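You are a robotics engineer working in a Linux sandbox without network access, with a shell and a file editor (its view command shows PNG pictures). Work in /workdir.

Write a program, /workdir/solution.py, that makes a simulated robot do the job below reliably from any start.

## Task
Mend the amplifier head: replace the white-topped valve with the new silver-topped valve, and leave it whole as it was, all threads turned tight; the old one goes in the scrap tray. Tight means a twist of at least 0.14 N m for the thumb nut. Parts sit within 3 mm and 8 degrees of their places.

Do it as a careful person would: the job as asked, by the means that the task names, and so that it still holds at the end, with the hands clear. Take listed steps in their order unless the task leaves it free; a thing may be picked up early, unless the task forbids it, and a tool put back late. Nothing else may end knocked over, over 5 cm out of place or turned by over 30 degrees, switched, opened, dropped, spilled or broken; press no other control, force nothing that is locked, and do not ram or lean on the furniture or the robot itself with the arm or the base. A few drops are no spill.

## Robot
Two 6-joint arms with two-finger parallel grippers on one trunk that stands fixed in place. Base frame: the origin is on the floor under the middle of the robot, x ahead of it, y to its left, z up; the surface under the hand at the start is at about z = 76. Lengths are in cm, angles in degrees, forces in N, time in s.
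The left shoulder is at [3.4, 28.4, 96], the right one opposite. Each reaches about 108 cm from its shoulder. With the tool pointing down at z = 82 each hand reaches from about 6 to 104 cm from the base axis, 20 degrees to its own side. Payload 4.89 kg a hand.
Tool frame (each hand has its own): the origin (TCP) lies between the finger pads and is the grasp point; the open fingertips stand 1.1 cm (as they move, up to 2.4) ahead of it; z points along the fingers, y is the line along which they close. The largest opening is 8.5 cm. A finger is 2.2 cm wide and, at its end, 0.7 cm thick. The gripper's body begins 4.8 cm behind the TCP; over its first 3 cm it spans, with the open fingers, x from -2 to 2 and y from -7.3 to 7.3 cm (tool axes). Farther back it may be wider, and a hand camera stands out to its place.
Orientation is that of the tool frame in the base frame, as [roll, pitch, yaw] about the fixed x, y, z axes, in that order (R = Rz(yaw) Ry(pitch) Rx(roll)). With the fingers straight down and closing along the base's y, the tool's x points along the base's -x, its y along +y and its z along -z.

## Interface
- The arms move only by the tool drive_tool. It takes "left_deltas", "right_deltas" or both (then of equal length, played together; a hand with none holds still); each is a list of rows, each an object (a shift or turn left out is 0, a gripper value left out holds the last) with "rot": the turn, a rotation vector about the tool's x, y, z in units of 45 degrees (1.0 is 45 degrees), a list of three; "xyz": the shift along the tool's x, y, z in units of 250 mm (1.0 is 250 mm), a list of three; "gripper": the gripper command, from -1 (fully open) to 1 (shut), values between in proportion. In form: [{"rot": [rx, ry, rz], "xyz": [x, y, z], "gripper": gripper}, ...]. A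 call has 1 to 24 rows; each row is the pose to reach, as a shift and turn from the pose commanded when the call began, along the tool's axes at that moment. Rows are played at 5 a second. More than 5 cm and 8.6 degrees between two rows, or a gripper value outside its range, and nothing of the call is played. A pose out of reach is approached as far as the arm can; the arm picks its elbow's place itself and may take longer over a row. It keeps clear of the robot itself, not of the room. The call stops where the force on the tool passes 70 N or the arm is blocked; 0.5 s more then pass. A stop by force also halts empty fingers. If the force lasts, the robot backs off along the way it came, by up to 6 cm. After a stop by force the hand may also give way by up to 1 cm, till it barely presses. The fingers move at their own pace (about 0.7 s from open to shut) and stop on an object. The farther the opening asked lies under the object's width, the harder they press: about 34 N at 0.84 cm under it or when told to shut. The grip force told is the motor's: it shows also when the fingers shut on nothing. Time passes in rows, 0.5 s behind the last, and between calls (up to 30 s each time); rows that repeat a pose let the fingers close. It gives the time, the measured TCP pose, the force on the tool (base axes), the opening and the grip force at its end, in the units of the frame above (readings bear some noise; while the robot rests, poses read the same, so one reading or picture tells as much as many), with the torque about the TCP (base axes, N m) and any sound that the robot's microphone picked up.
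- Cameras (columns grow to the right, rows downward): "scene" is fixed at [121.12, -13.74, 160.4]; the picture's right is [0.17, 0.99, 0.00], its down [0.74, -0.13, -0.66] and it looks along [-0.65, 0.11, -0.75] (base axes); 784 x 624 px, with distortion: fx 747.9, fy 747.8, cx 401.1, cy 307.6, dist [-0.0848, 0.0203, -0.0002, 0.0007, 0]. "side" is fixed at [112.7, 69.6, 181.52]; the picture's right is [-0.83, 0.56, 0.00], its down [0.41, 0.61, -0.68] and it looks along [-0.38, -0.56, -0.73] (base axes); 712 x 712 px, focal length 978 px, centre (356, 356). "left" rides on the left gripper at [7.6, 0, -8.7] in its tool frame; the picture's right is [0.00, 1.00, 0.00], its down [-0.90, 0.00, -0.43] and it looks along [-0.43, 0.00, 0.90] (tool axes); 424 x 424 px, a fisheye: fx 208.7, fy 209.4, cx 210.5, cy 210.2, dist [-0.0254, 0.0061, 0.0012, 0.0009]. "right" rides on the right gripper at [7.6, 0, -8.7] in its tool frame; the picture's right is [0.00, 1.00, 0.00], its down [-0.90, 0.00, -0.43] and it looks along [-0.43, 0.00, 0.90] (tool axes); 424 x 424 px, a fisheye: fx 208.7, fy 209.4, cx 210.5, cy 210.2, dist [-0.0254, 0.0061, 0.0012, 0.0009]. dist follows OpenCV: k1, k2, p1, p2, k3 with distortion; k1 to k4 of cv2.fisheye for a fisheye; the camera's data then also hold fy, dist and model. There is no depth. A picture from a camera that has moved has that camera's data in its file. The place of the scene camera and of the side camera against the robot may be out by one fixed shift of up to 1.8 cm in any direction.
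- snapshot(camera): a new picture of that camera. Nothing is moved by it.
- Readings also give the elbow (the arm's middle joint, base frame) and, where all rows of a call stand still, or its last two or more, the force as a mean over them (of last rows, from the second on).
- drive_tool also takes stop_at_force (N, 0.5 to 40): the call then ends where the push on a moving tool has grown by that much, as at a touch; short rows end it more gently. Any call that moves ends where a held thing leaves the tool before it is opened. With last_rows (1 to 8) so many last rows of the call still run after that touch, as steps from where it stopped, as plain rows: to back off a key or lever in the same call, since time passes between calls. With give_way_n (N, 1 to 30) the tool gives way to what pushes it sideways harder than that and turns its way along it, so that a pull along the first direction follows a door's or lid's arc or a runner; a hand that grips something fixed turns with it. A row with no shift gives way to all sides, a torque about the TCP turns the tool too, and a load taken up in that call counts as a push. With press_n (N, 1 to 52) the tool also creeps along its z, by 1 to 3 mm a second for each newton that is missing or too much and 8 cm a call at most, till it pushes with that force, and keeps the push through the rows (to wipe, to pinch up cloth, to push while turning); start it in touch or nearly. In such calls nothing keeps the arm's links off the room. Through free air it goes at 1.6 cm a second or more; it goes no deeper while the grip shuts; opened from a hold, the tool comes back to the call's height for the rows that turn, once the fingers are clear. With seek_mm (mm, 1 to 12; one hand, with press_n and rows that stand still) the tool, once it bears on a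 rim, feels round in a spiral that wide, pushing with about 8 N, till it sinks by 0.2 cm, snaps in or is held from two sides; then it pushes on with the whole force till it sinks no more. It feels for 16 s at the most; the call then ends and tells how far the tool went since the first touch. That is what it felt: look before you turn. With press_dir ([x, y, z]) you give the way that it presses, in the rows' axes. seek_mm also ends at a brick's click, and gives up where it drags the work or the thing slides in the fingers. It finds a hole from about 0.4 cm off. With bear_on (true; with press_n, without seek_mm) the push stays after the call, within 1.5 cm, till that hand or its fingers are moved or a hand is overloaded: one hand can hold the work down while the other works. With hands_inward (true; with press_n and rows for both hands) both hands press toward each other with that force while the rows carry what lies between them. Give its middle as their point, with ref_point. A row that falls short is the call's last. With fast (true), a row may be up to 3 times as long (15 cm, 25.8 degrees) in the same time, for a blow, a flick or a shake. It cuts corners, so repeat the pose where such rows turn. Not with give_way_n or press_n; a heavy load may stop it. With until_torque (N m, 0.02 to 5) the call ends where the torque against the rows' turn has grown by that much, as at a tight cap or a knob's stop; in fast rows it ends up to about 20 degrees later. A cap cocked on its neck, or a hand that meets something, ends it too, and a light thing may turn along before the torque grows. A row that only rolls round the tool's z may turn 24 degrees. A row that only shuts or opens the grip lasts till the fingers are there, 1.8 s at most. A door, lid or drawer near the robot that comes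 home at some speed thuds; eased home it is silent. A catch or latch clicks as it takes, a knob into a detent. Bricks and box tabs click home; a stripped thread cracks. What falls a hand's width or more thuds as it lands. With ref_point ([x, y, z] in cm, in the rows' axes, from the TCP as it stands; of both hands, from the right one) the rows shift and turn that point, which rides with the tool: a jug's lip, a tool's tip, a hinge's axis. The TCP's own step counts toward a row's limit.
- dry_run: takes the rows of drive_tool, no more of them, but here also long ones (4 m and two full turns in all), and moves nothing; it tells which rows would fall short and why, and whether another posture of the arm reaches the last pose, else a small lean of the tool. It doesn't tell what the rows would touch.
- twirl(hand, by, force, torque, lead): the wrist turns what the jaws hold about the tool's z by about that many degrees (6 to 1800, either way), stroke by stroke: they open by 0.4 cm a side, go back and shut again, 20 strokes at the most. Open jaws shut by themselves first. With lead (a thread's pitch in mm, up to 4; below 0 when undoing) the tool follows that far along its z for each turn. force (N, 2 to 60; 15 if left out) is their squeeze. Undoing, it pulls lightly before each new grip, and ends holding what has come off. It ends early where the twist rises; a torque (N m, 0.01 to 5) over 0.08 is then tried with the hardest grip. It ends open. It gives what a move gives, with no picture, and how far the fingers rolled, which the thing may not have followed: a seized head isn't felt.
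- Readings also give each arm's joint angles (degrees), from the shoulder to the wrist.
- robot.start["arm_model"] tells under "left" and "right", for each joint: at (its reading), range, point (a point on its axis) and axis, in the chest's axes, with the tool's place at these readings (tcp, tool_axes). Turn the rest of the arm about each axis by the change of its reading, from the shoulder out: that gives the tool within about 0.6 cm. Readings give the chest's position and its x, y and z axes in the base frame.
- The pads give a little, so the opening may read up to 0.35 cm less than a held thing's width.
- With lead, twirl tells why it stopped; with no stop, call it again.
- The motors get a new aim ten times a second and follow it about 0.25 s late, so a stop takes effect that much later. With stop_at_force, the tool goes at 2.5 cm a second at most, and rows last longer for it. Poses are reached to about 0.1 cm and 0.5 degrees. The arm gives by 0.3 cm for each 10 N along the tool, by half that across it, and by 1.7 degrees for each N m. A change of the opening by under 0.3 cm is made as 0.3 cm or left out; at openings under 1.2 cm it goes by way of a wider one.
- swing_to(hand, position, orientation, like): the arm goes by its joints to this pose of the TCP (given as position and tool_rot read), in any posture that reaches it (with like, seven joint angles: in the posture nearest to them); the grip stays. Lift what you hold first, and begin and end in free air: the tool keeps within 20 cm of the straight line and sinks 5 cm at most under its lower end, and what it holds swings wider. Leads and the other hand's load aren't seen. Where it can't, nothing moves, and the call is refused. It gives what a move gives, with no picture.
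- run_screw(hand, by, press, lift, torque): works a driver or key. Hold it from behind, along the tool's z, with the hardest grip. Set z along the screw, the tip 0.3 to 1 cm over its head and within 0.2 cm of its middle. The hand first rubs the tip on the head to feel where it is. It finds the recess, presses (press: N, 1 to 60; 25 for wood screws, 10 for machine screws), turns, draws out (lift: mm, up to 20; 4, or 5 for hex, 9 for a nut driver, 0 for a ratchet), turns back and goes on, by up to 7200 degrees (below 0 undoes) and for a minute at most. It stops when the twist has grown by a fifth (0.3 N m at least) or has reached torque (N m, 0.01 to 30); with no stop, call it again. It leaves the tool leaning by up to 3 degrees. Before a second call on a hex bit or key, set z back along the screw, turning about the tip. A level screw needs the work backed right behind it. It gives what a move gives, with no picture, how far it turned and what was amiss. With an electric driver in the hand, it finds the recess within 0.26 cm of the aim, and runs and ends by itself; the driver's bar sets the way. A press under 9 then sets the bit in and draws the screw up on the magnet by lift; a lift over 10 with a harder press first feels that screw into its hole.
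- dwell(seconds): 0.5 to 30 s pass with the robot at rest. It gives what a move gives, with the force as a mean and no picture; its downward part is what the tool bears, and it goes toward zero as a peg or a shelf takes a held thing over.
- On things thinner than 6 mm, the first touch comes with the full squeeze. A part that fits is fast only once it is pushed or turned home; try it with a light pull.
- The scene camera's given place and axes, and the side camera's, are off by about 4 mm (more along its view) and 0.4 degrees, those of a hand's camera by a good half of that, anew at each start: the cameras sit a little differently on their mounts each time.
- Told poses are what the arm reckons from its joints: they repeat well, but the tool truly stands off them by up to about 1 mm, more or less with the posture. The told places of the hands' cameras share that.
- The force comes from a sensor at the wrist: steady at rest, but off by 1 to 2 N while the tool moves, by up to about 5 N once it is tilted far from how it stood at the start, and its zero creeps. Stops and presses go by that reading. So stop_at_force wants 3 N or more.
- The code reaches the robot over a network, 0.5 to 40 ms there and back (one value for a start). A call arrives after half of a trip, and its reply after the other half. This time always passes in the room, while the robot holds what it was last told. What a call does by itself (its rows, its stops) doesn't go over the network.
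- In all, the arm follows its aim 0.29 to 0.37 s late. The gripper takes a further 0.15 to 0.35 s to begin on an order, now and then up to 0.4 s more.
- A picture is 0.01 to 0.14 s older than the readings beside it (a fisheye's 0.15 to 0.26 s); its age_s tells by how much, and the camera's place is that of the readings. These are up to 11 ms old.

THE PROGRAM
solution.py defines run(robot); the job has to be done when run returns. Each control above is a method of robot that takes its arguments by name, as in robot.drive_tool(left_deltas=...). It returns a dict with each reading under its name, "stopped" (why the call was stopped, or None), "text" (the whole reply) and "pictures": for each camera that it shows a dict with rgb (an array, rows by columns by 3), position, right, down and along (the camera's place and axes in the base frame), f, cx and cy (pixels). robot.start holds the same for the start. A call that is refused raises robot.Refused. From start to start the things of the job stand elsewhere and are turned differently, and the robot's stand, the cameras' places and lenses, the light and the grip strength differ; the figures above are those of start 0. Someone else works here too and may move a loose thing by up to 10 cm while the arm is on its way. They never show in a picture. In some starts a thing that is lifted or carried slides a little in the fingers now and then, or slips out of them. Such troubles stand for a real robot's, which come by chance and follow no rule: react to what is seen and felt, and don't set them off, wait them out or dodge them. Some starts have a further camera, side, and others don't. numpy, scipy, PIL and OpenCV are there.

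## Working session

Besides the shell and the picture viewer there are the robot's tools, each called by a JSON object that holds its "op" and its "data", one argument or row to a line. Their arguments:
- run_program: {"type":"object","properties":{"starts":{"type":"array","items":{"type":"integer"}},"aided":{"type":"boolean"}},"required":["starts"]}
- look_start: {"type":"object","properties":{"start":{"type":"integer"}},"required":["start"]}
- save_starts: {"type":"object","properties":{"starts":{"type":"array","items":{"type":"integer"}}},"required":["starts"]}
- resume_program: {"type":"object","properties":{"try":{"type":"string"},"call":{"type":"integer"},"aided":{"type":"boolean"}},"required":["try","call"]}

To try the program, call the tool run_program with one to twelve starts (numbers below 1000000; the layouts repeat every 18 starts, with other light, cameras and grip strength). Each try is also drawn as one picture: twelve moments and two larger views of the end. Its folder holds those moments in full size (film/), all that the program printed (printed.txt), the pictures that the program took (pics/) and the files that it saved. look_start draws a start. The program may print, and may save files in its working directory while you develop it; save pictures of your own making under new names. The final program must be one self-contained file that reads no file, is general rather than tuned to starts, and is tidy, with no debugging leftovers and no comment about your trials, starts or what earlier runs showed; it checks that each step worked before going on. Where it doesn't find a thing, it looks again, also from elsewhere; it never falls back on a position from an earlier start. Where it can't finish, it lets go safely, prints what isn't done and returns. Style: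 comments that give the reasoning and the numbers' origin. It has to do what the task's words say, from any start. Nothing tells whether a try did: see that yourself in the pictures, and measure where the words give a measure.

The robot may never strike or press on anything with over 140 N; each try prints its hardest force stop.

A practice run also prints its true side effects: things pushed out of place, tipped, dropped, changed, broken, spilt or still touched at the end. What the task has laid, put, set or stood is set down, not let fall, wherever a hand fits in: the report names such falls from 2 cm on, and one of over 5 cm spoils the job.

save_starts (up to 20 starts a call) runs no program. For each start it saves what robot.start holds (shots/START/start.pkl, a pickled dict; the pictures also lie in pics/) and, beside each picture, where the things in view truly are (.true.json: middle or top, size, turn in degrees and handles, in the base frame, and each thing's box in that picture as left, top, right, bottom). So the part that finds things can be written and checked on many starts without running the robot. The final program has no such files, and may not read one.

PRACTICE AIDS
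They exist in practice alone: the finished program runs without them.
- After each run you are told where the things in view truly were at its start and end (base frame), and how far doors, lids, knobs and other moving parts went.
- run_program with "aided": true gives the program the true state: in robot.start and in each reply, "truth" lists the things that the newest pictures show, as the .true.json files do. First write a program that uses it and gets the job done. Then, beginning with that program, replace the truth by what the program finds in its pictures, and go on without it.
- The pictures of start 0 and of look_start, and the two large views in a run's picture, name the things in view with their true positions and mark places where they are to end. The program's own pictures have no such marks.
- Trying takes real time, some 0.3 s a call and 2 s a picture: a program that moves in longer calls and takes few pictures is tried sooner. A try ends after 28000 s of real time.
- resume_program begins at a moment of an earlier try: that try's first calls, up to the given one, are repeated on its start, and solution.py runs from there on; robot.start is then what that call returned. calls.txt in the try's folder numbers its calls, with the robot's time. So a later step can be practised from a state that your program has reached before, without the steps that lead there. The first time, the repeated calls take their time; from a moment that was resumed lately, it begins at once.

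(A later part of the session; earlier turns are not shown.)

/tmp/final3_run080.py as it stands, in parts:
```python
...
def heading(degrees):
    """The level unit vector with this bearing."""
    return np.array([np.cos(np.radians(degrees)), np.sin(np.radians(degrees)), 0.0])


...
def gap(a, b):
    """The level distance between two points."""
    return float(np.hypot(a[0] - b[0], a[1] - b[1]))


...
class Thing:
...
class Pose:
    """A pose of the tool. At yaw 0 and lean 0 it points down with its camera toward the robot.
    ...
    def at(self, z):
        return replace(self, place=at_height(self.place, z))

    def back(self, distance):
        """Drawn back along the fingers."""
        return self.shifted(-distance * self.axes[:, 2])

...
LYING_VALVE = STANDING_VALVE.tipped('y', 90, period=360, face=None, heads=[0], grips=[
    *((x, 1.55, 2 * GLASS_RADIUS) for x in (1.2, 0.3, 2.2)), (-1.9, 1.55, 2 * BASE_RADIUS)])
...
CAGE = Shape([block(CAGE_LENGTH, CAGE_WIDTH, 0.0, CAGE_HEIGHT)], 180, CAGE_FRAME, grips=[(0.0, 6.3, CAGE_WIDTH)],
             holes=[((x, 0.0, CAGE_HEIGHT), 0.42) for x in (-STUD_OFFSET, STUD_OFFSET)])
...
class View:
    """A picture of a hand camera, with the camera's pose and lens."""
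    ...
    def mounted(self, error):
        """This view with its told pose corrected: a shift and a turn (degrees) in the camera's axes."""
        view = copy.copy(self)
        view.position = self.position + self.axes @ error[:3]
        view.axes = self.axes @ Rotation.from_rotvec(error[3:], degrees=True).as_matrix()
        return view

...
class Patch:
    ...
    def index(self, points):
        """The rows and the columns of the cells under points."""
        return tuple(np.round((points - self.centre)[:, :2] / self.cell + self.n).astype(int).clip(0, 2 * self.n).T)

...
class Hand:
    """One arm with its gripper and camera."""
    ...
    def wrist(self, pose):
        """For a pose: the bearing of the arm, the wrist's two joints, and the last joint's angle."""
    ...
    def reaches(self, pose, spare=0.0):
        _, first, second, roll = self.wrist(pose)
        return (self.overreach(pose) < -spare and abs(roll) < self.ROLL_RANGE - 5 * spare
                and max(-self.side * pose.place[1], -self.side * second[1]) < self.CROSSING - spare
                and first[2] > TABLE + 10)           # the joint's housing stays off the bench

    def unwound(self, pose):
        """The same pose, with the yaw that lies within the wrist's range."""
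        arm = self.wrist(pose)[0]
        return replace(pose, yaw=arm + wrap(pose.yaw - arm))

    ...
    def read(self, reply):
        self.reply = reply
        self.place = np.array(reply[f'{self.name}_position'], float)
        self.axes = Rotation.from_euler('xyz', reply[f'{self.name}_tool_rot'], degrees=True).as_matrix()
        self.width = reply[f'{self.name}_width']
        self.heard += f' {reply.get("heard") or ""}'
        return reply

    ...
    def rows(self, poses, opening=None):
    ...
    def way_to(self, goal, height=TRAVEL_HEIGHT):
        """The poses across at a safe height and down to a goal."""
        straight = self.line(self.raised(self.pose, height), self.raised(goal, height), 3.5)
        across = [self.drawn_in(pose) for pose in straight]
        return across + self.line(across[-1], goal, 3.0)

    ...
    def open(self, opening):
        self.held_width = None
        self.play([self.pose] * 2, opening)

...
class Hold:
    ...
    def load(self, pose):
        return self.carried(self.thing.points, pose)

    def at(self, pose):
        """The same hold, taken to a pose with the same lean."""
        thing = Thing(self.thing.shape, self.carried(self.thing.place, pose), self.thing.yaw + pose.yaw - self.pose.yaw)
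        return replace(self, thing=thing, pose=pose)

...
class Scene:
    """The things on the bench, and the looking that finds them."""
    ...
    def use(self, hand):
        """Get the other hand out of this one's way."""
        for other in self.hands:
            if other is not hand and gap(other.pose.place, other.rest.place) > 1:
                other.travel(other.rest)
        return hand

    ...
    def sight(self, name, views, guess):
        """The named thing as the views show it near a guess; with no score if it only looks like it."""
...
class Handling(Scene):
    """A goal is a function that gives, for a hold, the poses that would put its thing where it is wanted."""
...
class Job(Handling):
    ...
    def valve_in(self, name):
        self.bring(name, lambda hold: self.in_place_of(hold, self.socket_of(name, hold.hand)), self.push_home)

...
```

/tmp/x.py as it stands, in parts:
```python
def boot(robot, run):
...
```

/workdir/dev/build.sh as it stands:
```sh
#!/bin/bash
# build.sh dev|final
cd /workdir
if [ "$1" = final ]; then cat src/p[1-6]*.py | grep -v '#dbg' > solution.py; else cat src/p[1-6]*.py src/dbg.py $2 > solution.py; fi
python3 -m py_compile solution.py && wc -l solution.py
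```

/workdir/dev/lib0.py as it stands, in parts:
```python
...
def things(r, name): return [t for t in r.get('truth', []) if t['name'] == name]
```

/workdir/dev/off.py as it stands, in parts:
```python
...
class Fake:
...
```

```bash
cd /workdir; ls runs/081_start220; wc -l runs/081_start220/solution.py runs/080_start220/solution.py; diff <(cut -d' ' -f2- runs/080_start220/calls.txt) <(cut -d' ' -f2- runs/081_start220/calls.txt) | head -20; sed -n '/^.23[0-9] /,/^.33[0-9] /p' runs/081_start220/log.txt | cut -c1-260
```

```text
calls.txt
film
film.png
log.txt
map.png
pics
printed.txt
solution.py
state.pkl
  1826 runs/081_start220/solution.py
  1722 runs/080_start220/solution.py
  3548 total
1c1
< 2.3 s drive_tool
---
> 2.2 s drive_tool
4c4
< 5.8 s snapshot
---
> 5.7 s snapshot
7,9c7,9
< 8.9 s snapshot
< 10.0 s drive_tool
< 11.0 s drive_tool
---
> 8.8 s snapshot
> 9.9 s drive_tool
> 10.9 s drive_tool
11c11
< 15.1 s drive_tool
---
> 15.0 s drive_tool
 230 [489] r 2x [68.08  8.94 83.47] 90 0 err [ 0.   -0.01  0.  ] o=7.199999999999999 w=7.24 gf=0.0 f=[0.0, -0.2, 1.3] m=-0.01   
 231 [491] r 5x [68.08  8.95 85.47] 90 0 err [-0.04 -0.04  0.04] o=None w=7.24 gf=0.1 f=[-0.1, -0.1, 0.3] m=-0.05   
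 232 [492] r 2x [68.08  8.97 88.47] 90 0 err [-0.04 -0.03  0.  ] o=None w=7.24 gf=0.1 f=[-0.1, 0.2, 0.4] m=-0.06   
*232 [492] STEP put the old valve in the scrap tray
 233 [493] r 2x [68.08  8.97 95.2 ] 90 0 err [-0.07 -0.03  0.01] o=None w=7.24 gf=0.0 f=[0.2, 0.3, 0.3] m=-0.03   
 234 [496] r 14x [55.   -0.04 95.2 ] 0 0 err [-0.07 -0.1  -0.04] o=8.5 w=8.53 gf=0.1 f=[0.2, 0.4, 1.0] m=-0.02   
 235 [498] r 2x [55.   -0.04 95.2 ] 0 0 err [-0.07 -0.09 -0.05] o=None w=8.53 gf=0.0 f=[0.3, 0.3, 1.1] m=-0.01   
 236 [498] snap right
*236 [498] white -1=158.25 1=9.35
 237 [501] r 12x [ 48.81 -27.1  102.  ] 72 0 err [-0.02 -0.07 -0.12] o=8.5 w=8.53 gf=0.0 f=[0.4, 0.5, 0.6] m=-0.02   
 238 [502] r 2x [ 48.81 -27.1  102.  ] 72 0 err [-0.01 -0.06 -0.12] o=None w=8.53 gf=0.0 f=[0.3, 0.2, 0.8] m=-0.03   
 239 [502] snap right
*239 [502] find tray ((TRAY [ 48.18 -28.15  76.  ] 117.16 0.81))
 240 [505] r 8x [ 49.53 -27.5   95.2 ] 26 0 err [ 0.03 -0.04 -0.11] o=8.5 w=8.53 gf=0.0 f=[0.1, 0.3, 0.8] m=-0.01   
 241 [506] r 2x [ 49.53 -27.5   95.2 ] 26 0 err [ 0.03 -0.04 -0.09] o=None w=8.53 gf=0.0 f=[0.2, 0.2, 1.2] m=-0.01   
 242 [506] snap right
 243 [509] r 14x [ 47.53 -26.8   95.2 ] 116 0 err [ 0.1  -0.04 -0.09] o=8.5 w=8.53 gf=0.1 f=[0.5, -0.1, 0.7] m=-0.03   
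 244 [510] r 2x [ 47.53 -26.8   95.2 ] 116 0 err [ 0.1  -0.04 -0.09] o=None w=8.53 gf=0.0 f=[0.3, -0.2, 0.8] m=-0.01   
 245 [510] snap right
*245 [510] confirm ((TRAY [ 48.17 -28.15  76.  ] 117.29 0.82))
*246 [510] dry run says no old valve right [53.4  -2.93 87.27] 90.01 -24 [ 46.63 -25.47  79.28] 120.01 60.00 right hand would fall short: row 20, 21, 22 (row 20: the arm would meet the robot's body; short by 1.1 cm and 2.0 degrees; another posture of the arm r
 248 [514] r 8x [53.4  -5.37 92.76] 90 -24 err [-0.01 -0.05  0.04] o=8.5 w=8.53 gf=0.1 f=[0.4, 0.0, -0.2] m=0.0   
 249 [516] r 1x [53.4  -4.97 91.84] 90 -24 err [ 0.01 -0.06 -0.03] o=4.4 w=4.43 gf=0.1 f=[0.1, -0.1, -0.3] m=-0.01   
 250 [517] r 2x [53.4  -4.97 91.84] 90 -24 err [ 0.01 -0.06 -0.03] o=4.4 w=4.43 gf=0.1 f=[0.0, -0.1, -0.5] m=-0.01   
 251 [520] r 13x [53.4  -2.93 87.27] 90 -24 err [-0.02 -0.05 -0.02] o=None w=4.43 gf=0.0 f=[0.2, 0.2, -0.6] m=0.02 stop_at_force=6.00  
!252 [522] r 2x [53.4  -2.93 87.27] 90 -24 err [-0.01 -0.03  0.02] o=0.0 w=2.83 gf=42.9 f=[0.8, -0.1, -0.4] m=-0.04  heard=pop 
*252 [522] carry old valve right [53.4  -2.93 87.27] -> [ 49.71 -30.83  79.28] -59.99 60.00 lowest max 83.70 42
 253 [524] r 4x [53.4  -2.93 88.77] 90 -24 err [-0.02 -0.04  0.04] o=None w=2.83 gf=43.2 f=[0.2, -0.1, -1.5] m=-0.03   
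 254 [525] r 1x [53.4  -2.93 90.77] 90 -24 err [-0.   -0.01 -0.04] o=None w=2.81 gf=42.7 f=[0.0, -0.1, -1.6] m=-0.06   
 255 [530] r 24x [ 63.09 -23.03  86.38] -18 36 err [-0.03 -0.02  0.16] o=None w=2.75 gf=42.6 f=[-0.5, 0.3, 0.0] m=-0.05   
 256 [534] r 17x [ 49.71 -30.83  84.08] -60 60 err [-0.04 -0.06  0.13] o=None w=2.75 gf=43.4 f=[0.0, 0.5, -1.8] m=-0.01   
 257 [535] r 2x [ 49.71 -30.83  84.08] -60 60 err [-0.01 -0.04  0.11] o=None w=2.75 gf=43.1 f=[0.0, 0.1, -2.1] m=-0.02   
 258 [535] snap right
*258 [535] tray from the hand [ 48.17 -28.15  76.  ] [ 48.47 -28.45  76.  ] 117.29 56.03
 259 [536] r 3x [ 49.71 -30.83  82.78] -60 60 err [-0.04 -0.03  0.08] o=None w=2.75 gf=42.9 f=[-0.4, -0.2, -1.2] m=-0.1 stop_at_force=6.00  
 260 [541] r 24x [ 49.71 -30.83  78.05] -60 60 err [-0.01  0.01  1.47] o=None w=2.75 gf=43.2 f=[-0.2, 0.2, -0.7] m=-0.09 stop_at_force=3.50 stopped in row 20 (right hand)=the force on the tool changed by as much as was asked; the commanded pose now lies on the
*260 [541] set down [-0.01  0.01  0.24]
 261 [542] r 2x [ 49.7  -30.82  79.52] -60 60 err [0. 0. 0.] o=4.4 w=4.4 gf=0.0 f=[-0.6, 0.0, -1.5] m=-0.11   
 262 [544] r 4x [ 50.57 -32.31  80.53] -60 60 err [-0.05 -0.13  0.02] o=None w=4.4 gf=0.1 f=[-0.2, 0.6, -1.4] m=-0.04   
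 263 [545] r 2x [ 51.87 -34.55  82.04] -60 60 err [-0.05 -0.05  0.01] o=None w=4.4 gf=0.0 f=[-0.1, 0.6, -1.7] m=-0.04   
 264 [546] r 4x [ 51.87 -34.55  95.2 ] -60 60 err [-0.02 -0.1   0.01] o=None w=4.4 gf=0.1 f=[-0.3, 0.5, -2.0] m=-0.04   
 265 [550] r 14x [ 49.67 -28.15 102.  ] -0 0 err [-0.01 -0.03  0.01] o=8.5 w=8.53 gf=0.1 f=[0.0, 0.0, 0.7] m=-0.04   
 266 [551] r 2x [ 49.67 -28.15 102.  ] -0 0 err [-0.01 -0.04  0.01] o=None w=8.53 gf=0.1 f=[-0.1, 0.1, 0.7] m=-0.03   
 267 [551] snap right
*267 [551] STEP push the new valve home
 268 [553] r 7x [ 48. -45. 110.] 0 0 err [-0.11 -0.08  0.04] o=8.5 w=8.53 gf=0.1 f=[0.0, 0.5, 0.7] m=-0.03   
 270 [556] l 11x [56.93 30.78 85.16] -9 0 err [-0.13  0.04 -0.28] o=8.5 w=8.53 gf=0.0 f=[-0.4, -0.3, 0.3] m=-0.01   
 271 [557] l 2x [56.93 30.78 85.16] -9 0 err [-0.14  0.05 -0.28] o=None w=8.53 gf=0.0 f=[-0.3, -0.7, 0.5] m=-0.01   
 272 [557] snap left
*272 [557] take new valve [58.12 30.6  76.  ] 171.35 -> [57.98 30.62 76.  ] 170.49 0.68 left -8.65 0
 273 [559] l 1x [56.79 30.82 84.16] -10 0 err [-0.16  0.04 -0.27] o=4.4 w=4.4 gf=0.1 f=[0.0, -0.3, 0.0] m=-0.01   
 274 [560] l 2x [56.79 30.82 84.16] -10 0 err [-0.16  0.04 -0.26] o=4.4 w=4.4 gf=0.0 f=[-0.1, -0.3, 0.2] m=0.0   
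 275 [563] l 13x [56.79 30.82 79.16] -10 0 err [-0.02 -0.   -0.06] o=None w=4.4 gf=0.2 f=[0.1, -0.5, 0.5] m=0.01 stop_at_force=6.00  
 276 [564] l 2x [56.79 30.82 79.16] -10 0 err [-0.02 -0.   -0.04] o=0.0 w=2.83 gf=42.9 f=[0.1, -0.4, 0.3] m=0.01   
*276 [564] carry new valve left [56.79 30.82 79.16] -> [56.29 37.78 79.16] -8.65 0.00 lowest max 81.20 6
 277 [566] l 4x [56.79 30.82 80.66] -10 0 err [-0.04 -0.   -0.05] o=None w=2.83 gf=43.1 f=[-0.1, -0.3, -0.3] m=-0.03   
 278 [567] l 2x [56.79 30.82 84.36] -10 0 err [-0.05 -0.   -0.05] o=None w=2.83 gf=43.1 f=[-0.6, -0.3, -0.7] m=-0.03   
 279 [569] l 5x [56.29 37.78 84.36] -9 0 err [-0.02 -0.01 -0.06] o=None w=2.83 gf=43.2 f=[0.1, -0.3, -0.3] m=-0.01   
 280 [570] l 4x [56.29 37.78 82.66] -9 0 err [ 0.02  0.02 -0.07] o=None w=2.83 gf=42.3 f=[-0.5, -0.2, 0.0] m=-0.01 stop_at_force=6.00  
 281 [575] l 24x [56.29 37.78 77.94] -9 0 err [-0.02  0.01  1.19] o=None w=2.83 gf=42.5 f=[-0.1, -0.3, 0.6] m=-0.01 stop_at_force=3.50 stopped in row 20 (left hand)=the force on the tool changed by as much as was asked; the commanded pose now lies on the row's
*281 [575] set down [-0.02  0.01 -0.03]
 282 [576] l 2x [56.27 37.79 79.13] -8 0 err [ 0.   -0.01  0.  ] o=4.4 w=4.43 gf=0.0 f=[0.0, -0.2, 0.2] m=-0.02   
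 283 [578] l 5x [56.27 37.79 81.13] -8 0 err [-0.01 -0.02  0.  ] o=None w=4.43 gf=0.1 f=[-0.4, -0.5, -0.6] m=0.0   
 284 [578] l 2x [56.28 37.79 84.13] -8 0 err [-0.04 -0.01 -0.01] o=None w=4.43 gf=0.1 f=[-0.2, -0.6, -0.3] m=-0.03   
 286 [580] l 3x [56.28 37.79 95.2 ] -8 0 err [-0.06 -0.06 -0.01] o=None w=4.43 gf=0.0 f=[-0.1, -0.3, -0.2] m=-0.03   
 287 [586] l 24x [51.56 38.5  95.2 ] 151 40 err [-0.01 -0.03 -0.02] o=8.5 w=8.53 gf=0.1 f=[1.4, 0.7, 1.5] m=-0.12   
 288 [588] l 8x [50.96 38.59 82.93] 171 45 err [-0.09 -0.06 -0.01] o=8.5 w=8.53 gf=0.1 f=[2.1, 0.4, 2.5] m=-0.1   
 289 [589] l 2x [50.96 38.59 82.93] 171 45 err [-0.08 -0.02 -0.  ] o=None w=8.53 gf=0.0 f=[2.3, 0.2, 2.1] m=-0.08   
 290 [589] snap left
*290 [589] take new valve [57.47 37.6  76.  ] 171.35 -> [57.41 37.43 76.  ] 169.30 0.72 left 171.35 45.00
 291 [591] l 1x [51.63 38.52 82.23] 169 45 err [-0.06  0.   -0.04] o=4.4 w=4.43 gf=0.0 f=[1.8, 0.3, 2.5] m=-0.08   
 292 [592] l 2x [51.63 38.52 82.23] 169 45 err [-0.06  0.   -0.03] o=4.4 w=4.43 gf=0.1 f=[1.9, 0.3, 2.6] m=-0.07   
 293 [595] l 13x [55.1  37.86 78.69] 169 45 err [ 0.05 -0.05 -0.01] o=None w=4.43 gf=0.1 f=[2.0, 0.0, 2.1] m=-0.03 stop_at_force=6.00  
 294 [597] l 2x [55.1  37.86 78.69] 169 45 err [ 0.05 -0.05 -0.02] o=0.0 w=2.75 gf=43.0 f=[1.9, 0.5, 2.3] m=-0.08   
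*294 [597] carry new valve left [55.1  37.86 78.69] -> [58.35 36.82 82.34] 141.35 -45.00 lowest max 81.78 15
 295 [599] l 4x [55.1  37.86 80.19] 169 45 err [ 0.05 -0.04  0.01] o=None w=2.75 gf=42.9 f=[1.8, -0.2, 1.5] m=-0.05   
 296 [600] l 3x [55.1  37.86 84.47] 169 45 err [0.01 0.02 0.02] o=None w=2.75 gf=42.5 f=[2.3, -0.1, 1.6] m=-0.06   
 297 [603] l 14x [58.35 36.82 87.73] 141 -45 err [ 0.09 -0.03  0.06] o=None w=2.75 gf=42.9 f=[-1.2, -0.1, -2.2] m=-0.12   
 298 [605] l 4x [58.35 36.82 85.84] 141 -45 err [ 0.11 -0.02 -0.06] o=None w=2.75 gf=42.4 f=[-1.1, 0.1, -1.6] m=-0.09 stop_at_force=6.00  
 299 [609] l 24x [58.35 36.82 81.11] 141 -45 err [ 0.07 -0.01  1.44] o=None w=2.75 gf=43.4 f=[-1.1, -0.1, -0.9] m=-0.07 stop_at_force=3.50 stopped in row 19 (left hand)=the force on the tool changed by as much as was asked; the commanded pose now lies on the r
*299 [609] set down [ 0.07 -0.01  0.21]
 300 [610] l 2x [58.42 36.81 82.55] 141 -45 err [0. 0. 0.] o=4.4 w=4.43 gf=0.1 f=[-0.9, -0.1, -1.5] m=-0.07   
 301 [612] l 5x [59.53 35.92 83.96] 141 -45 err [-0.05  0.02 -0.05] o=None w=4.43 gf=0.0 f=[-0.9, 0.0, -2.1] m=-0.1   
 302 [613] l 2x [61.19 34.59 86.07] 141 -45 err [0.   0.01 0.03] o=None w=4.43 gf=0.1 f=[-1.2, 0.1, -1.8] m=-0.1   
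 303 [614] l 3x [61.19 34.59 95.2 ] 141 -45 err [-0.05  0.01  0.02] o=None w=4.43 gf=0.1 f=[-0.7, 0.2, -1.4] m=-0.07   
 304 [619] l 24x [57.69 36.25 99.86] -21 -14 err [ 0.03  0.05 -0.02] o=8.5 w=8.53 gf=0.1 f=[0.3, -0.4, 0.6] m=-0.02   
 305 [622] l 12x [ 56.09  37.01 102.  ] -96 0 err [ 0.02  0.02 -0.01] o=8.5 w=8.53 gf=0.2 f=[-0.1, -0.7, -0.1] m=-0.03   
 306 [623] l 2x [ 56.09  37.01 102.  ] -96 0 err [ 0.02  0.02 -0.01] o=None w=8.53 gf=0.1 f=[-0.1, -0.6, -0.3] m=-0.03   
 307 [623] snap left
*307 [623] find new valve ((STANDING_VALVE [57.81 37.61 76.  ] 0.00 0.85))
 308 [628] l 8x [56.59 36.74 95.2 ] -141 0 err [-0.01  0.02  0.  ] o=8.5 w=8.53 gf=0.1 f=[-0.4, -0.5, 0.1] m=0.0   
 309 [629] l 2x [56.59 36.74 95.2 ] -141 0 err [-0.02  0.02  0.01] o=None w=8.53 gf=0.0 f=[-0.3, -0.4, 0.3] m=0.0   
 310 [629] snap left
 311 [633] l 14x [58.68 36.38 95.2 ] -55 0 err [-0.07  0.04 -0.01] o=8.5 w=8.53 gf=0.0 f=[-0.7, -0.4, -0.1] m=-0.03   
 312 [634] l 2x [58.68 36.38 95.2 ] -55 0 err [-0.07  0.04 -0.01] o=None w=8.53 gf=0.1 f=[-0.4, -0.3, -0.1] m=-0.03   
 313 [634] snap left
*313 [634]   whiteness (33.66 32.52)
*313 [634]   whiteness (11.41 10.44)
*313 [634] confirm ((LYING_VALVE [58.93 36.04 76.  ] 351.35 0.00) (STANDING_VALVE [57.84 37.55 76.  ] 0.00 0.85))
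 315 [638] l 10x [57.84 37.55 89.21] -0 0 err [-0.04 -0.01  0.01] o=8.5 w=8.53 gf=0.0 f=[-0.6, -0.5, 0.2] m=-0.03   
 316 [639] l 2x [57.84 37.55 89.21] -0 0 err [-0.03  0.    0.02] o=None w=8.53 gf=0.0 f=[-0.2, -0.3, 0.0] m=-0.03   
 317 [639] snap left
*317 [639] take new valve [57.84 37.55 76.  ] 0.00 -> [57.94 37.53 76.  ] 0.00 0.83 left -0.00 0
 318 [640] l 1x [57.94 37.53 88.21] -0 0 err [-0.02 -0.01  0.03] o=4.4 w=4.43 gf=0.0 f=[-0.4, -0.6, 0.1] m=0.0   
 319 [641] l 2x [57.94 37.53 88.21] -0 0 err [-0.02 -0.01  0.04] o=4.4 w=4.43 gf=0.1 f=[-0.2, -0.5, 0.0] m=0.0   
 320 [645] l 13x [57.94 37.53 83.21] -0 0 err [-0.02 -0.03 -0.03] o=None w=4.43 gf=0.1 f=[-0.4, -0.5, 0.2] m=-0.01 stop_at_force=6.00  
 321 [646] l 2x [57.94 37.53 83.21] -0 0 err [-0.02 -0.03 -0.02] o=0.0 w=2.83 gf=43.5 f=[-0.3, -0.6, 0.9] m=-0.02   
*321 [646] carry new valve left [57.94 37.53 83.21] -> [53.6  -2.19 87.41] 89.86 0.00 lowest max 83.70 37
 322 [648] l 4x [57.94 37.53 84.71] -0 0 err [-0.04  0.03 -0.08] o=None w=2.83 gf=42.4 f=[-0.8, -0.5, -1.0] m=-0.02   
 323 [649] l 2x [57.94 37.53 88.41] -0 0 err [-0.01  0.03 -0.05] o=None w=2.83 gf=43.3 f=[-0.1, -0.3, -0.7] m=-0.02   
 324 [655] l 24x [62.01  6.63 88.41] 70 0 err [ 0.09  0.03 -0.13] o=None w=2.83 gf=43.2 f=[-0.5, -0.5, -0.2] m=0.0   
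 325 [658] l 12x [53.6  -2.19 90.91] 90 0 err [ 0.12 -0.03 -0.1 ] o=None w=2.83 gf=42.7 f=[0.2, -0.4, -0.4] m=-0.01   
 326 [659] l 1x [53.6  -2.19 90.41] 90 0 err [ 0.12  0.02 -0.06] o=None w=2.83 gf=42.8 f=[-0.3, -0.3, -0.3] m=-0.02   
 327 [664] l 24x [53.6  -2.19 86.91] 90 0 err [-0.02  0.05  0.61] o=None w=2.83 gf=42.8 f=[-0.5, 0.0, 1.0] m=0.01 stop_at_force=4.00 stopped in row 22 (left hand)=the force on the tool changed by as much as was asked; the commanded pose now lies on the row's l
*327 [664] valve touch [-0.02  0.05  0.11]
*327 [664] valve seek [-0.02  0.05  0.11]
!328 [666] l 10x [53.58 -2.14 87.52] 90 -0 err [-0.03  0.03 -0.14] o=None w=2.83 gf=41.9 f=[-9.4, 6.5, 29.9] m=0.01 press_n=29.00 heard=snap 
*328 [666] valve pushed [-0.05  0.08 -0.03] snap
 329 [667] l 1x [53.55 -2.11 87.43] 90 0 err [ 0.    0.01 -0.05] o=None w=2.83 gf=42.9 f=[-9.3, 6.2, 27.7] m=0.0   
 330 [670] l 2x [53.55 -2.11 87.43] 90 0 err [-0.01  0.02 -0.05] o=4.4 w=4.35 gf=0.0 f=[-0.3, -0.1, 0.4] m=0.01   
```

{"op": "save_starts", "data": {
  "starts": [220]
}}

```text
shots/220: start.pkl, pics/000_scene.true.json, pics/000_right.true.json, pics/000_left.true.json, pics/000_side.true.json
```

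```bash
cd /workdir; cat dev/off.py dev/z2.py dev/pre.py; python3 - <<'E'
from PIL import Image
ims=[Image.open(f'runs/080_start220/pics/{n}_left.png') for n in (271,287,290,294)]
o=Image.new('RGB',(424*4,424))
for i,m in enumerate(ims): o.paste(m,(424*i,0))
o.save('/tmp/s220.png')
E
```

```text
import sys,pickle,os
os.chdir('/tmp')
src=''.join(open(f'/workdir/src/{f}').read() for f in sorted(os.listdir('/workdir/src')) if f.startswith('p'))+open('/workdir/src/dbg.py').read()+open('/workdir/dev/pre.py').read()
exec(src)
class Fake:
    Refused=RuntimeError
    def __init__(s,n): s.start=pickle.load(open(f'/workdir/shots/{n}/start.pkl','rb'))
    drive_tool=snapshot=twirl=dwell=dry_run=None
def offline(run): return boot(Fake(int(run.split('start')[1])%18),run)
import sys
from multiprocessing import Pool
exec(open('/workdir/dev/off.py').read())
class Ok(Exception): pass
Hand.can_carry = lambda s, a, b: True
Scene.use = lambda s, h: h
def _take(s, hold): raise Ok('g')
def _travel(s, *a, **k): raise Ok('n')
Handling.take = _take; Hand.travel = _travel
run, mode = sys.argv[1], sys.argv[2]
shape = globals()[sys.argv[3]] if len(sys.argv) > 3 else NUT
job = offline(run)
job.things.pop('left nut'); job.things.pop('right nut')
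if 'off' in mode:
    job.things.pop('cage')
    job.things['old valve'], job.things['kept valve'] = (job.socket(job.right, end) for end in (-1, 1))
base = dict(job.things)
tr = job.things['right transformer']
shelf = Thing(NUT, at_height(tr.place, tr.top), job.amp.yaw)
def one(xy):
    job.things = dict(base); job.misses = 0
    place = job.amp.point([xy[0], -xy[1], 0])
    job.things['right nut'] = Thing(shape, place, 30.0 if shape is not NUT else 0.0)
    try: job.bring('right nut', lambda hold: job.in_place_of(hold, shelf), None, [0])
    except Ok as e: return str(e)
    except Trouble: return '.'
ys = range(-18, 19, 3); xs = [6.7, 7.5, 8.5, 10, 12, 15, 18, 22, 26]
with Pool(4) as p: res = p.map(one, [(y, x) for x in xs for y in ys], chunksize=1)
print(run, mode, job.amp.place)
for i, x in enumerate(xs): print(f'{x:5}', ' '.join(res[i * len(ys):(i + 1) * len(ys)]))

def boot(robot, run):
    dbg_start(robot)
    if 'arm_model' not in robot.start: robot.start['arm_model']=pickle.load(open('/workdir/shots/0/start.pkl','rb'))['arm_model']
    robot.start.setdefault('chest position',[0,0,96])
    job=Job(robot)
    st=pickle.load(open(f'/workdir/runs/{run}/state.pkl','rb'))
    job.bare=st['bare']
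    for k,(s,p,y) in st['things'].items():
        job.things[k]=Thing(TRANSFORMERS[k.split()[0]] if "transformer" in k else globals()[s],p,y,seated=k=="cage")
    for h,(m,s) in zip(job.hands,st['hands']): h.mount,h.studs=m,s
    rel=(job.bench.points-job.amp.place)@heading(job.amp.yaw+90)
    job.bare&=rel<19
    job.beyond_edge=[replace(job.amp, shape=Shape([block(140.0, 50.0, 0.0, 0.0, y=19.5 + 25.0)]))]
    log=open(f'/workdir/runs/{run}/log.txt').read()
    import re
    nf=[float(x) for x in re.findall(r'nut felt (\S+)',log)]
    job.nut_height=dict(zip((job.left,job.right),nf))
    m=re.search(r'cage felt \((\S+) (\S+)\)',log)
    if m: job.cage_height={job.right:float(m.group(1)),job.left:float(m.group(2))}
    m=re.search(r'white -1=(\S+) 1=(\S+)',log)
    if m: job.socket_end=-1 if float(m.group(1))>float(m.group(2)) else 1
    return job
def go(job, steps):
    try:
        for s in steps: dbg('STEP'); s()
        print('done')
    except Exception as e: dbg_fail(); print('FAIL',repr(e))
    job.stand_back(); dbg_end(job)
def show(robot, tag, names=('thumb',), cam='scene'):
    robot.snapshot(camera=cam)
    print(tag,[(t['name'][:7],np.array(t['centre']),t['yaw'],t['tilt']) for t in _D['truth'] if 'centre' in t and t['name'].startswith(names)])
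def first_views(job, run):
    import glob, json
    from PIL import Image
    fs=sorted((f for f in glob.glob(f'/workdir/runs/{run}/pics/*.json') if not f.split('/')[-1].startswith('000') and 'true' not in f),key=lambda f:int(f.split('/')[-1].split('_')[0]))
    n=open(f'/workdir/runs/{run}/log.txt').read().split(' edge ')[0].count('] snap ')
    views=[]
    for f in fs[n-14:n]:
        d=json.load(open(f)); d['rgb']=np.array(Image.open(f[:-5]+'.png').convert('RGB'))
        views.append(View(d).mounted(job.hands['left' in f.split('/')[-1]].mount))
    job.at_first=views, job.screens(None, TABLE)
def closed_state(job):
    job.things['new valve']=job.socket_of('new valve',job.left); job.things['kept valve']=job.socket_of('kept valve',job.left)
def work(job):
    try:
        while job.to_do:
            dbg('STEP', job.to_do[0][0]); job.to_do[0][1](); del job.to_do[0]
        print('done')
    except Exception as e: dbg_fail(); print('FAIL',repr(e),[w for w,_ in job.to_do])
    job.stand_back(); dbg_end(job)
```

View /tmp/s220.png

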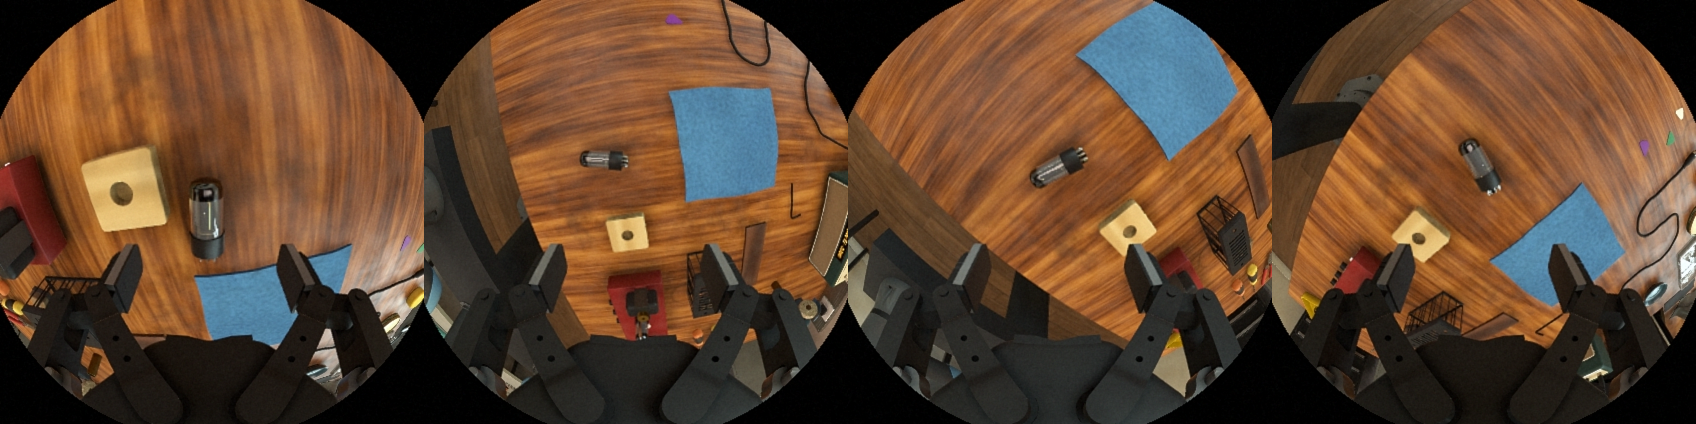

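```bash
cd /workdir; cat > dev/w1.py <<'E'
exec(open('/workdir/dev/off.py').read())
import json
from PIL import Image
job = boot(Fake(220), '081_start220')
def view(n):
    f=f'/workdir/runs/080_start220/pics/{n}_left'
    d=json.load(open(f+'.json')); d['rgb']=np.array(Image.open(f+'.png').convert('RGB'))
    return View(d).mounted(job.left.mount)
job.things['cage']=Thing(CAGE,np.array([68.1,9.0,76.]),90.)
v=job.sight('new valve',[view(290),view(294)],Thing(LYING_VALVE,np.array([52.6,37.9,76.])))
print(v.place,v.yaw,v.score)
job.things['new valve']=v
job.socket_end=-1
class Ok(Exception): pass
def cc(s,a,b): print('dry',a,b[-1]); return True
Hand.can_carry=cc; Scene.use=lambda s,h:h
def _take(s,hold):
    print('hold',hold.pose,'hover',hold.pose.back(6), hold.hand.wrist(hold.pose.back(6))); raise Ok
Handling.take=_take
try: job.valve_in('new valve')
except Ok: pass
E
python3 dev/w1.py; grep -h "dry run says" runs/07*/log.txt | sed 's/.*(row [0-9]*: //' | cut -c1-60 | sed 's/;.*//' | sort | uniq -c; grep -n "def take" -A32 src/p5*.py; grep -n "def can_carry" -A12 src/p3*.py
```

```text
[52.73 38.13 76.  ] 164.21881065517664 0.7476479411125183
dry Pose(place=array([50.48, 38.76, 78.69]), yaw=164.21881065517664, lean=45.0) Pose(place=array([53.76, 36.72, 82.34]), yaw=134.21881065517664, lean=-45.0)
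hold Pose(place=array([50.48, 38.76, 78.69]), yaw=164.21881065517664, lean=45.0) hover Pose(place=array([46.4 , 39.92, 82.93]), yaw=164.21881065517664, lean=45.0) (40.025178194916585, array([23.25, 38.96, 95.15]), array([ 29.93,  44.57, 100.05]), 133.85675433556722)
      2 the arm would meet the robot's body
152:    def take(self, hold):
153-        """Grip a thing. Returns the hold that was really had."""
154-        hand, seated = self.use(hold.hand), hold.thing.seated
155-        self.misses += 1
156-        # Leaning back, the camera would see a loose thing too much from its side.
157-        hover = replace(hold.pose, lean=hold.pose.lean if seated else max(hold.pose.lean, 0.0)).back(6)
158-        while clearance(*hand.balls(hover, WIDE_OPEN), self.others(hold.name)) < 0.5:
159-            hover = hover.back(1)
160-        hand.travel(hand.drawn_in(hover))
161-        if not seated:
162-            hold = self.sighted(hold)
163-        hand.move(hand.drawn_in(hold.pose.back(5)), hold.opening)
164-        hand.open(hold.opening)
165-        hand.true_up()
166-        try:
167-            # A touch in the last half centimetre only means that it lies on a tray's floor or the like.
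168-            if hand.feel(hold.pose, force=6.0, step=0.4) and np.linalg.norm(hand.place - hold.pose.place) > 0.5:
169-                raise Lost('the fingers met something on their way down')
170-            hand.grasp(hold.width)
171-        except Lost:
172-            hand.release(hold.opening)
173-            raise
174-        dbg_held(hold, 'grasp') #dbg
175-        self.misses = 0
176-        return hold
177-
178-    def carry(self, hold, goal):
179-        """Take the held thing to just over a goal, no higher than needed: if it slips, it then falls least."""
180-        hand = hold.hand
181-        self.things.pop(hold.name, None)
182-        way = self.route(hold, hand.pose, goal)
183-        if way is None:
184-            raise Lost(f'there is no way to carry the {hold.name} by this grip')
142:    def can_carry(self, start, way):
143-        """Whether the arm can get to a pose and follow a way from there. The robot also knows its own body."""
144-        def some(poses, count):                      # 24 rows in all
145-            return [poses[k] for k in np.linspace(0, len(poses) - 1, count).round().astype(int)]
146-
147-        rows = self.rows(some(self.way_to(start), 9) + some(way, 15))
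148-        try:
149-            return 'fall short' not in self.robot.dry_run(**rows)['text']
150-        except self.robot.Refused:                   # more than two full turns in all
151-            return False
152-
153-    def play(self, poses, opening=None, **options):
154-        """One call of drive_tool. Returns why it was stopped, or None."""
```

```bash
cd /workdir; cat > dev/w2.py <<'E'

def run(robot):
    job = Job(robot)
    h = job.left
    def dry(h, pose):
        way = h.way_to(pose)
        way = [way[k] for k in np.linspace(0, len(way) - 1, min(len(way), 20)).round().astype(int)]
        return robot.dry_run(**h.rows(way))['text']
    grip = Pose(np.array([50.48, 38.76, 78.69]), 164.2, 45.0)
    for b in range(0, 8):
        print(b, dry(h, grip.back(b))[:260])
    print(dry(h, grip.back(6).at(95.2))[:260])
    rng = np.random.default_rng(0)
    out = []
    import time
    t0 = time.time()
    while time.time() - t0 < 150 and len(out) < 1500:
        hand = job.hands[len(out) % 2]
        p = hand.unwound(Pose(np.array([rng.uniform(38, 58), hand.side * rng.uniform(-12, 52), rng.uniform(78, 96)]), rng.uniform(-180, 180), rng.choice([45, 45, -45, 60, 24, -24, 0])))
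        if not hand.reaches(p) or hand.wrist(p)[1][0] > 36: continue
        t = dry(hand, p)
        out.append((hand.name, p.place, p.yaw, p.lean, t))
    pickle.dump(out, open('dry.pkl', 'wb'))
    print(len(out), sum('fall short' in o[-1] for o in out))
E
dev/build.sh dev dev/w2.py
```

```text
1850 solution.py
```

{"op": "run_program", "data": {
  "starts": [220],
  "aided": true
}}

```text
start 220: the program ran to its end; ended at 36 s after 1125 calls; force stops 0; side effects: none; picture: runs/083_start220/film.png
truly, at the start (base frame, cm): valve cage middle [53.5, 0.0, 85.0], turned -90.0 degrees; silver-topped valve middle [53.5, 2.2, 84.2], turned -90.0 degrees; silver-topped valve middle [58.0, 30.4, 77.6], turned -127.0 degrees; thumb nut middle [53.5, 5.4, 89.5], turned -90.0 degrees; thumb nut middle [53.5, -5.4, 89.5], turned -90.0 degrees; white-topped valve middle [53.5, -2.2, 84.2], turned -90.0 degrees; scrap top [48.2, -28.1, 76.4], turned -63.0 degrees; valve holder middle [54.0, 23.5, 77.0], turned -90.0 degrees; buffing cloth middle [75.3, 37.8, 76.3], its own corners [[64.6, 47.4, 76.3], [65.4, 27.8, 76.3], [85.3, 28.5, 76.3], [84.5, 48.2, 76.3]], 100% lying open; scrap tray middle [48.2, -28.1, 77.4], turned -63.0 degrees
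truly, at the end (base frame, cm): valve cage middle [53.5, 0.0, 85.0], turned -90.0 degrees; silver-topped valve middle [53.5, 2.2, 84.2], turned -90.0 degrees; silver-topped valve middle [58.0, 30.4, 77.6], turned -127.0 degrees; thumb nut middle [53.5, 5.4, 89.5], turned -90.0 degrees; thumb nut middle [53.5, -5.4, 89.5], turned -90.0 degrees; white-topped valve middle [53.5, -2.2, 84.2], turned -90.0 degrees; scrap top [48.2, -28.1, 76.4], turned -63.0 degrees; valve holder middle [54.0, 23.5, 77.0], turned -90.0 degrees; buffing cloth middle [75.3, 37.8, 76.3], its own corners [[64.6, 47.4, 76.3], [65.4, 27.8, 76.3], [85.3, 28.5, 76.3], [84.5, 48.2, 76.3]], 100% lying open; scrap tray middle [48.2, -28.1, 77.4], turned -63.0 degrees
0 every row is in reach
1 every row is in reach
2 left hand would fall short: row 18, 19, 20 (row 18: the arm would meet the robot's body; short by 0.7 cm and 0.0 degrees; another posture of the arm reaches the last pose)
3 left hand would fall short: row 18, 19, 20 (row 18: the arm would meet the robot's body; short by 1.2 cm and 0.0 degrees; no clear posture reaches the last pose from here; it does with the tool turned by [-10.0, 3.0, -11.0] degrees about the base axes)
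4 left hand would fall short: row 18, 19, 20 (row 18: the arm would meet the robot's body; short by 2.1 cm and 0.0 degrees; no clear posture reaches the last pose from here; it does with the tool turned by [-10.0, 3.0, -11.0] degrees about the base axes)
5 left hand would fall short: row 18, 19, 20 (row 18: the arm would meet the robot's body; short by 2.7 cm and 0.0 degrees; no clear posture reaches the last pose from here; it does with the tool turned by [4.0, -12.0, 8.0] degrees about the base axes)
6 left hand would fall short: row 18, 19, 20 (row 18: the arm would meet the robot's body; short by 3.7 cm and 0.0 degrees; another posture of the arm reaches the last pose)
7 left hand would fall short: row 18, 19, 20 (row 18: the arm would meet the robot's body; short by 2.5 cm and 0.0 degrees; another posture of the arm reaches the last pose)
every row is in reach
1116 111
```

```bash
cd /workdir; cat > dev/w3.py <<'E'
exec(open('/workdir/dev/off.py').read())
import re, collections
job = boot(Fake(220), '081_start220')
d = pickle.load(open('/workdir/runs/083_start220/dry.pkl','rb'))
rows=[]
print(collections.Counter(re.sub(r'.*\(row \d+: ([^;]*);.*',r'\1',t[:200]) if 'fall' in t else 'ok' for *_,t in d))
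for name,p,y,l,t in d:
    h=getattr(job,name); pose=Pose(p,y,l)
    arm,f,s,roll=h.wrist(pose)
    last = int(re.findall(r'row ([\d, ]+)',t)[0].replace(' ','').strip(',').split(',')[0]) if 'fall' in t else -1
    rows.append(('fall' in t, gap(f,h.base), gap(s,h.base), f[0], f[1]*h.side, f[2], s[0], s[2], l, roll, last, np.hypot((f-h.base)@heading(arm), f[2]-h.base[2])))
r=np.array(rows,float); print(job.left.base)
import matplotlib; matplotlib.use('Agg'); import matplotlib.pyplot as plt
fig,ax=plt.subplots(2,2,figsize=(14,11))
for a,(i,j) in zip(ax.ravel(),((1,5),(3,4),(11,8),(2,7))):
    a.scatter(r[r[:,0]==0,i],r[r[:,0]==0,j],c='g',s=8); a.scatter(r[r[:,0]==1,i],r[r[:,0]==1,j],c='r',s=14); a.set_title(f'{i} {j}')
plt.savefig('/tmp/body.png')
E
python3 dev/w3.py
```

```text
Counter({'ok': 1005, "the arm would meet the robot's body": 105, 'the arm would meet the other arm': 6})
[ 6.02 41.99 95.99]Traceback (most recent call last):
  File "/workdir/dev/w3.py", line 13, in <module>
    import matplotlib; matplotlib.use('Agg'); import matplotlib.pyplot as plt
    ^^^^^^^^^^^^^^^^^
ModuleNotFoundError: No module named 'matplotlib'
```

```bash
cd /workdir; python3 - <<'E'
s=open('dev/w3.py').read()
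s=s[:s.index('import matplotlib')]+'''
im=np.full((1000,1400,3),255,np.uint8)
names='fall gap1 gap2 fx fy fz sx sz lean roll last stretch'.split()
for k,(i,j) in enumerate(((1,5),(3,4),(3,5),(2,7))):
    ox,oy=60+700*(k%2),30+500*(k//2)
    lo,hi=r[:,[i,j]].min(0),r[:,[i,j]].max(0)
    for row in sorted(r,key=lambda x:x[0]):
        u=(row[[i,j]]-lo)/(hi-lo)
        cv2.circle(im,(int(ox+u[0]*600),int(oy+(1-u[1])*420)),3,(0,0,255) if row[0] else (0,160,0),-1)
    cv2.putText(im,f'{names[i]} {lo[0]:.0f}..{hi[0]:.0f} vs {names[j]} {lo[1]:.0f}..{hi[1]:.0f}',(ox,oy+450),0,0.7,(0,0,0),2)
cv2.imwrite('/tmp/body.png',im)
'''
open('dev/w3.py','w').write(s)
E
python3 dev/w3.py
```

```text
Counter({'ok': 1005, "the arm would meet the robot's body": 105, 'the arm would meet the other arm': 6})
[ 6.02 41.99 95.99]
```

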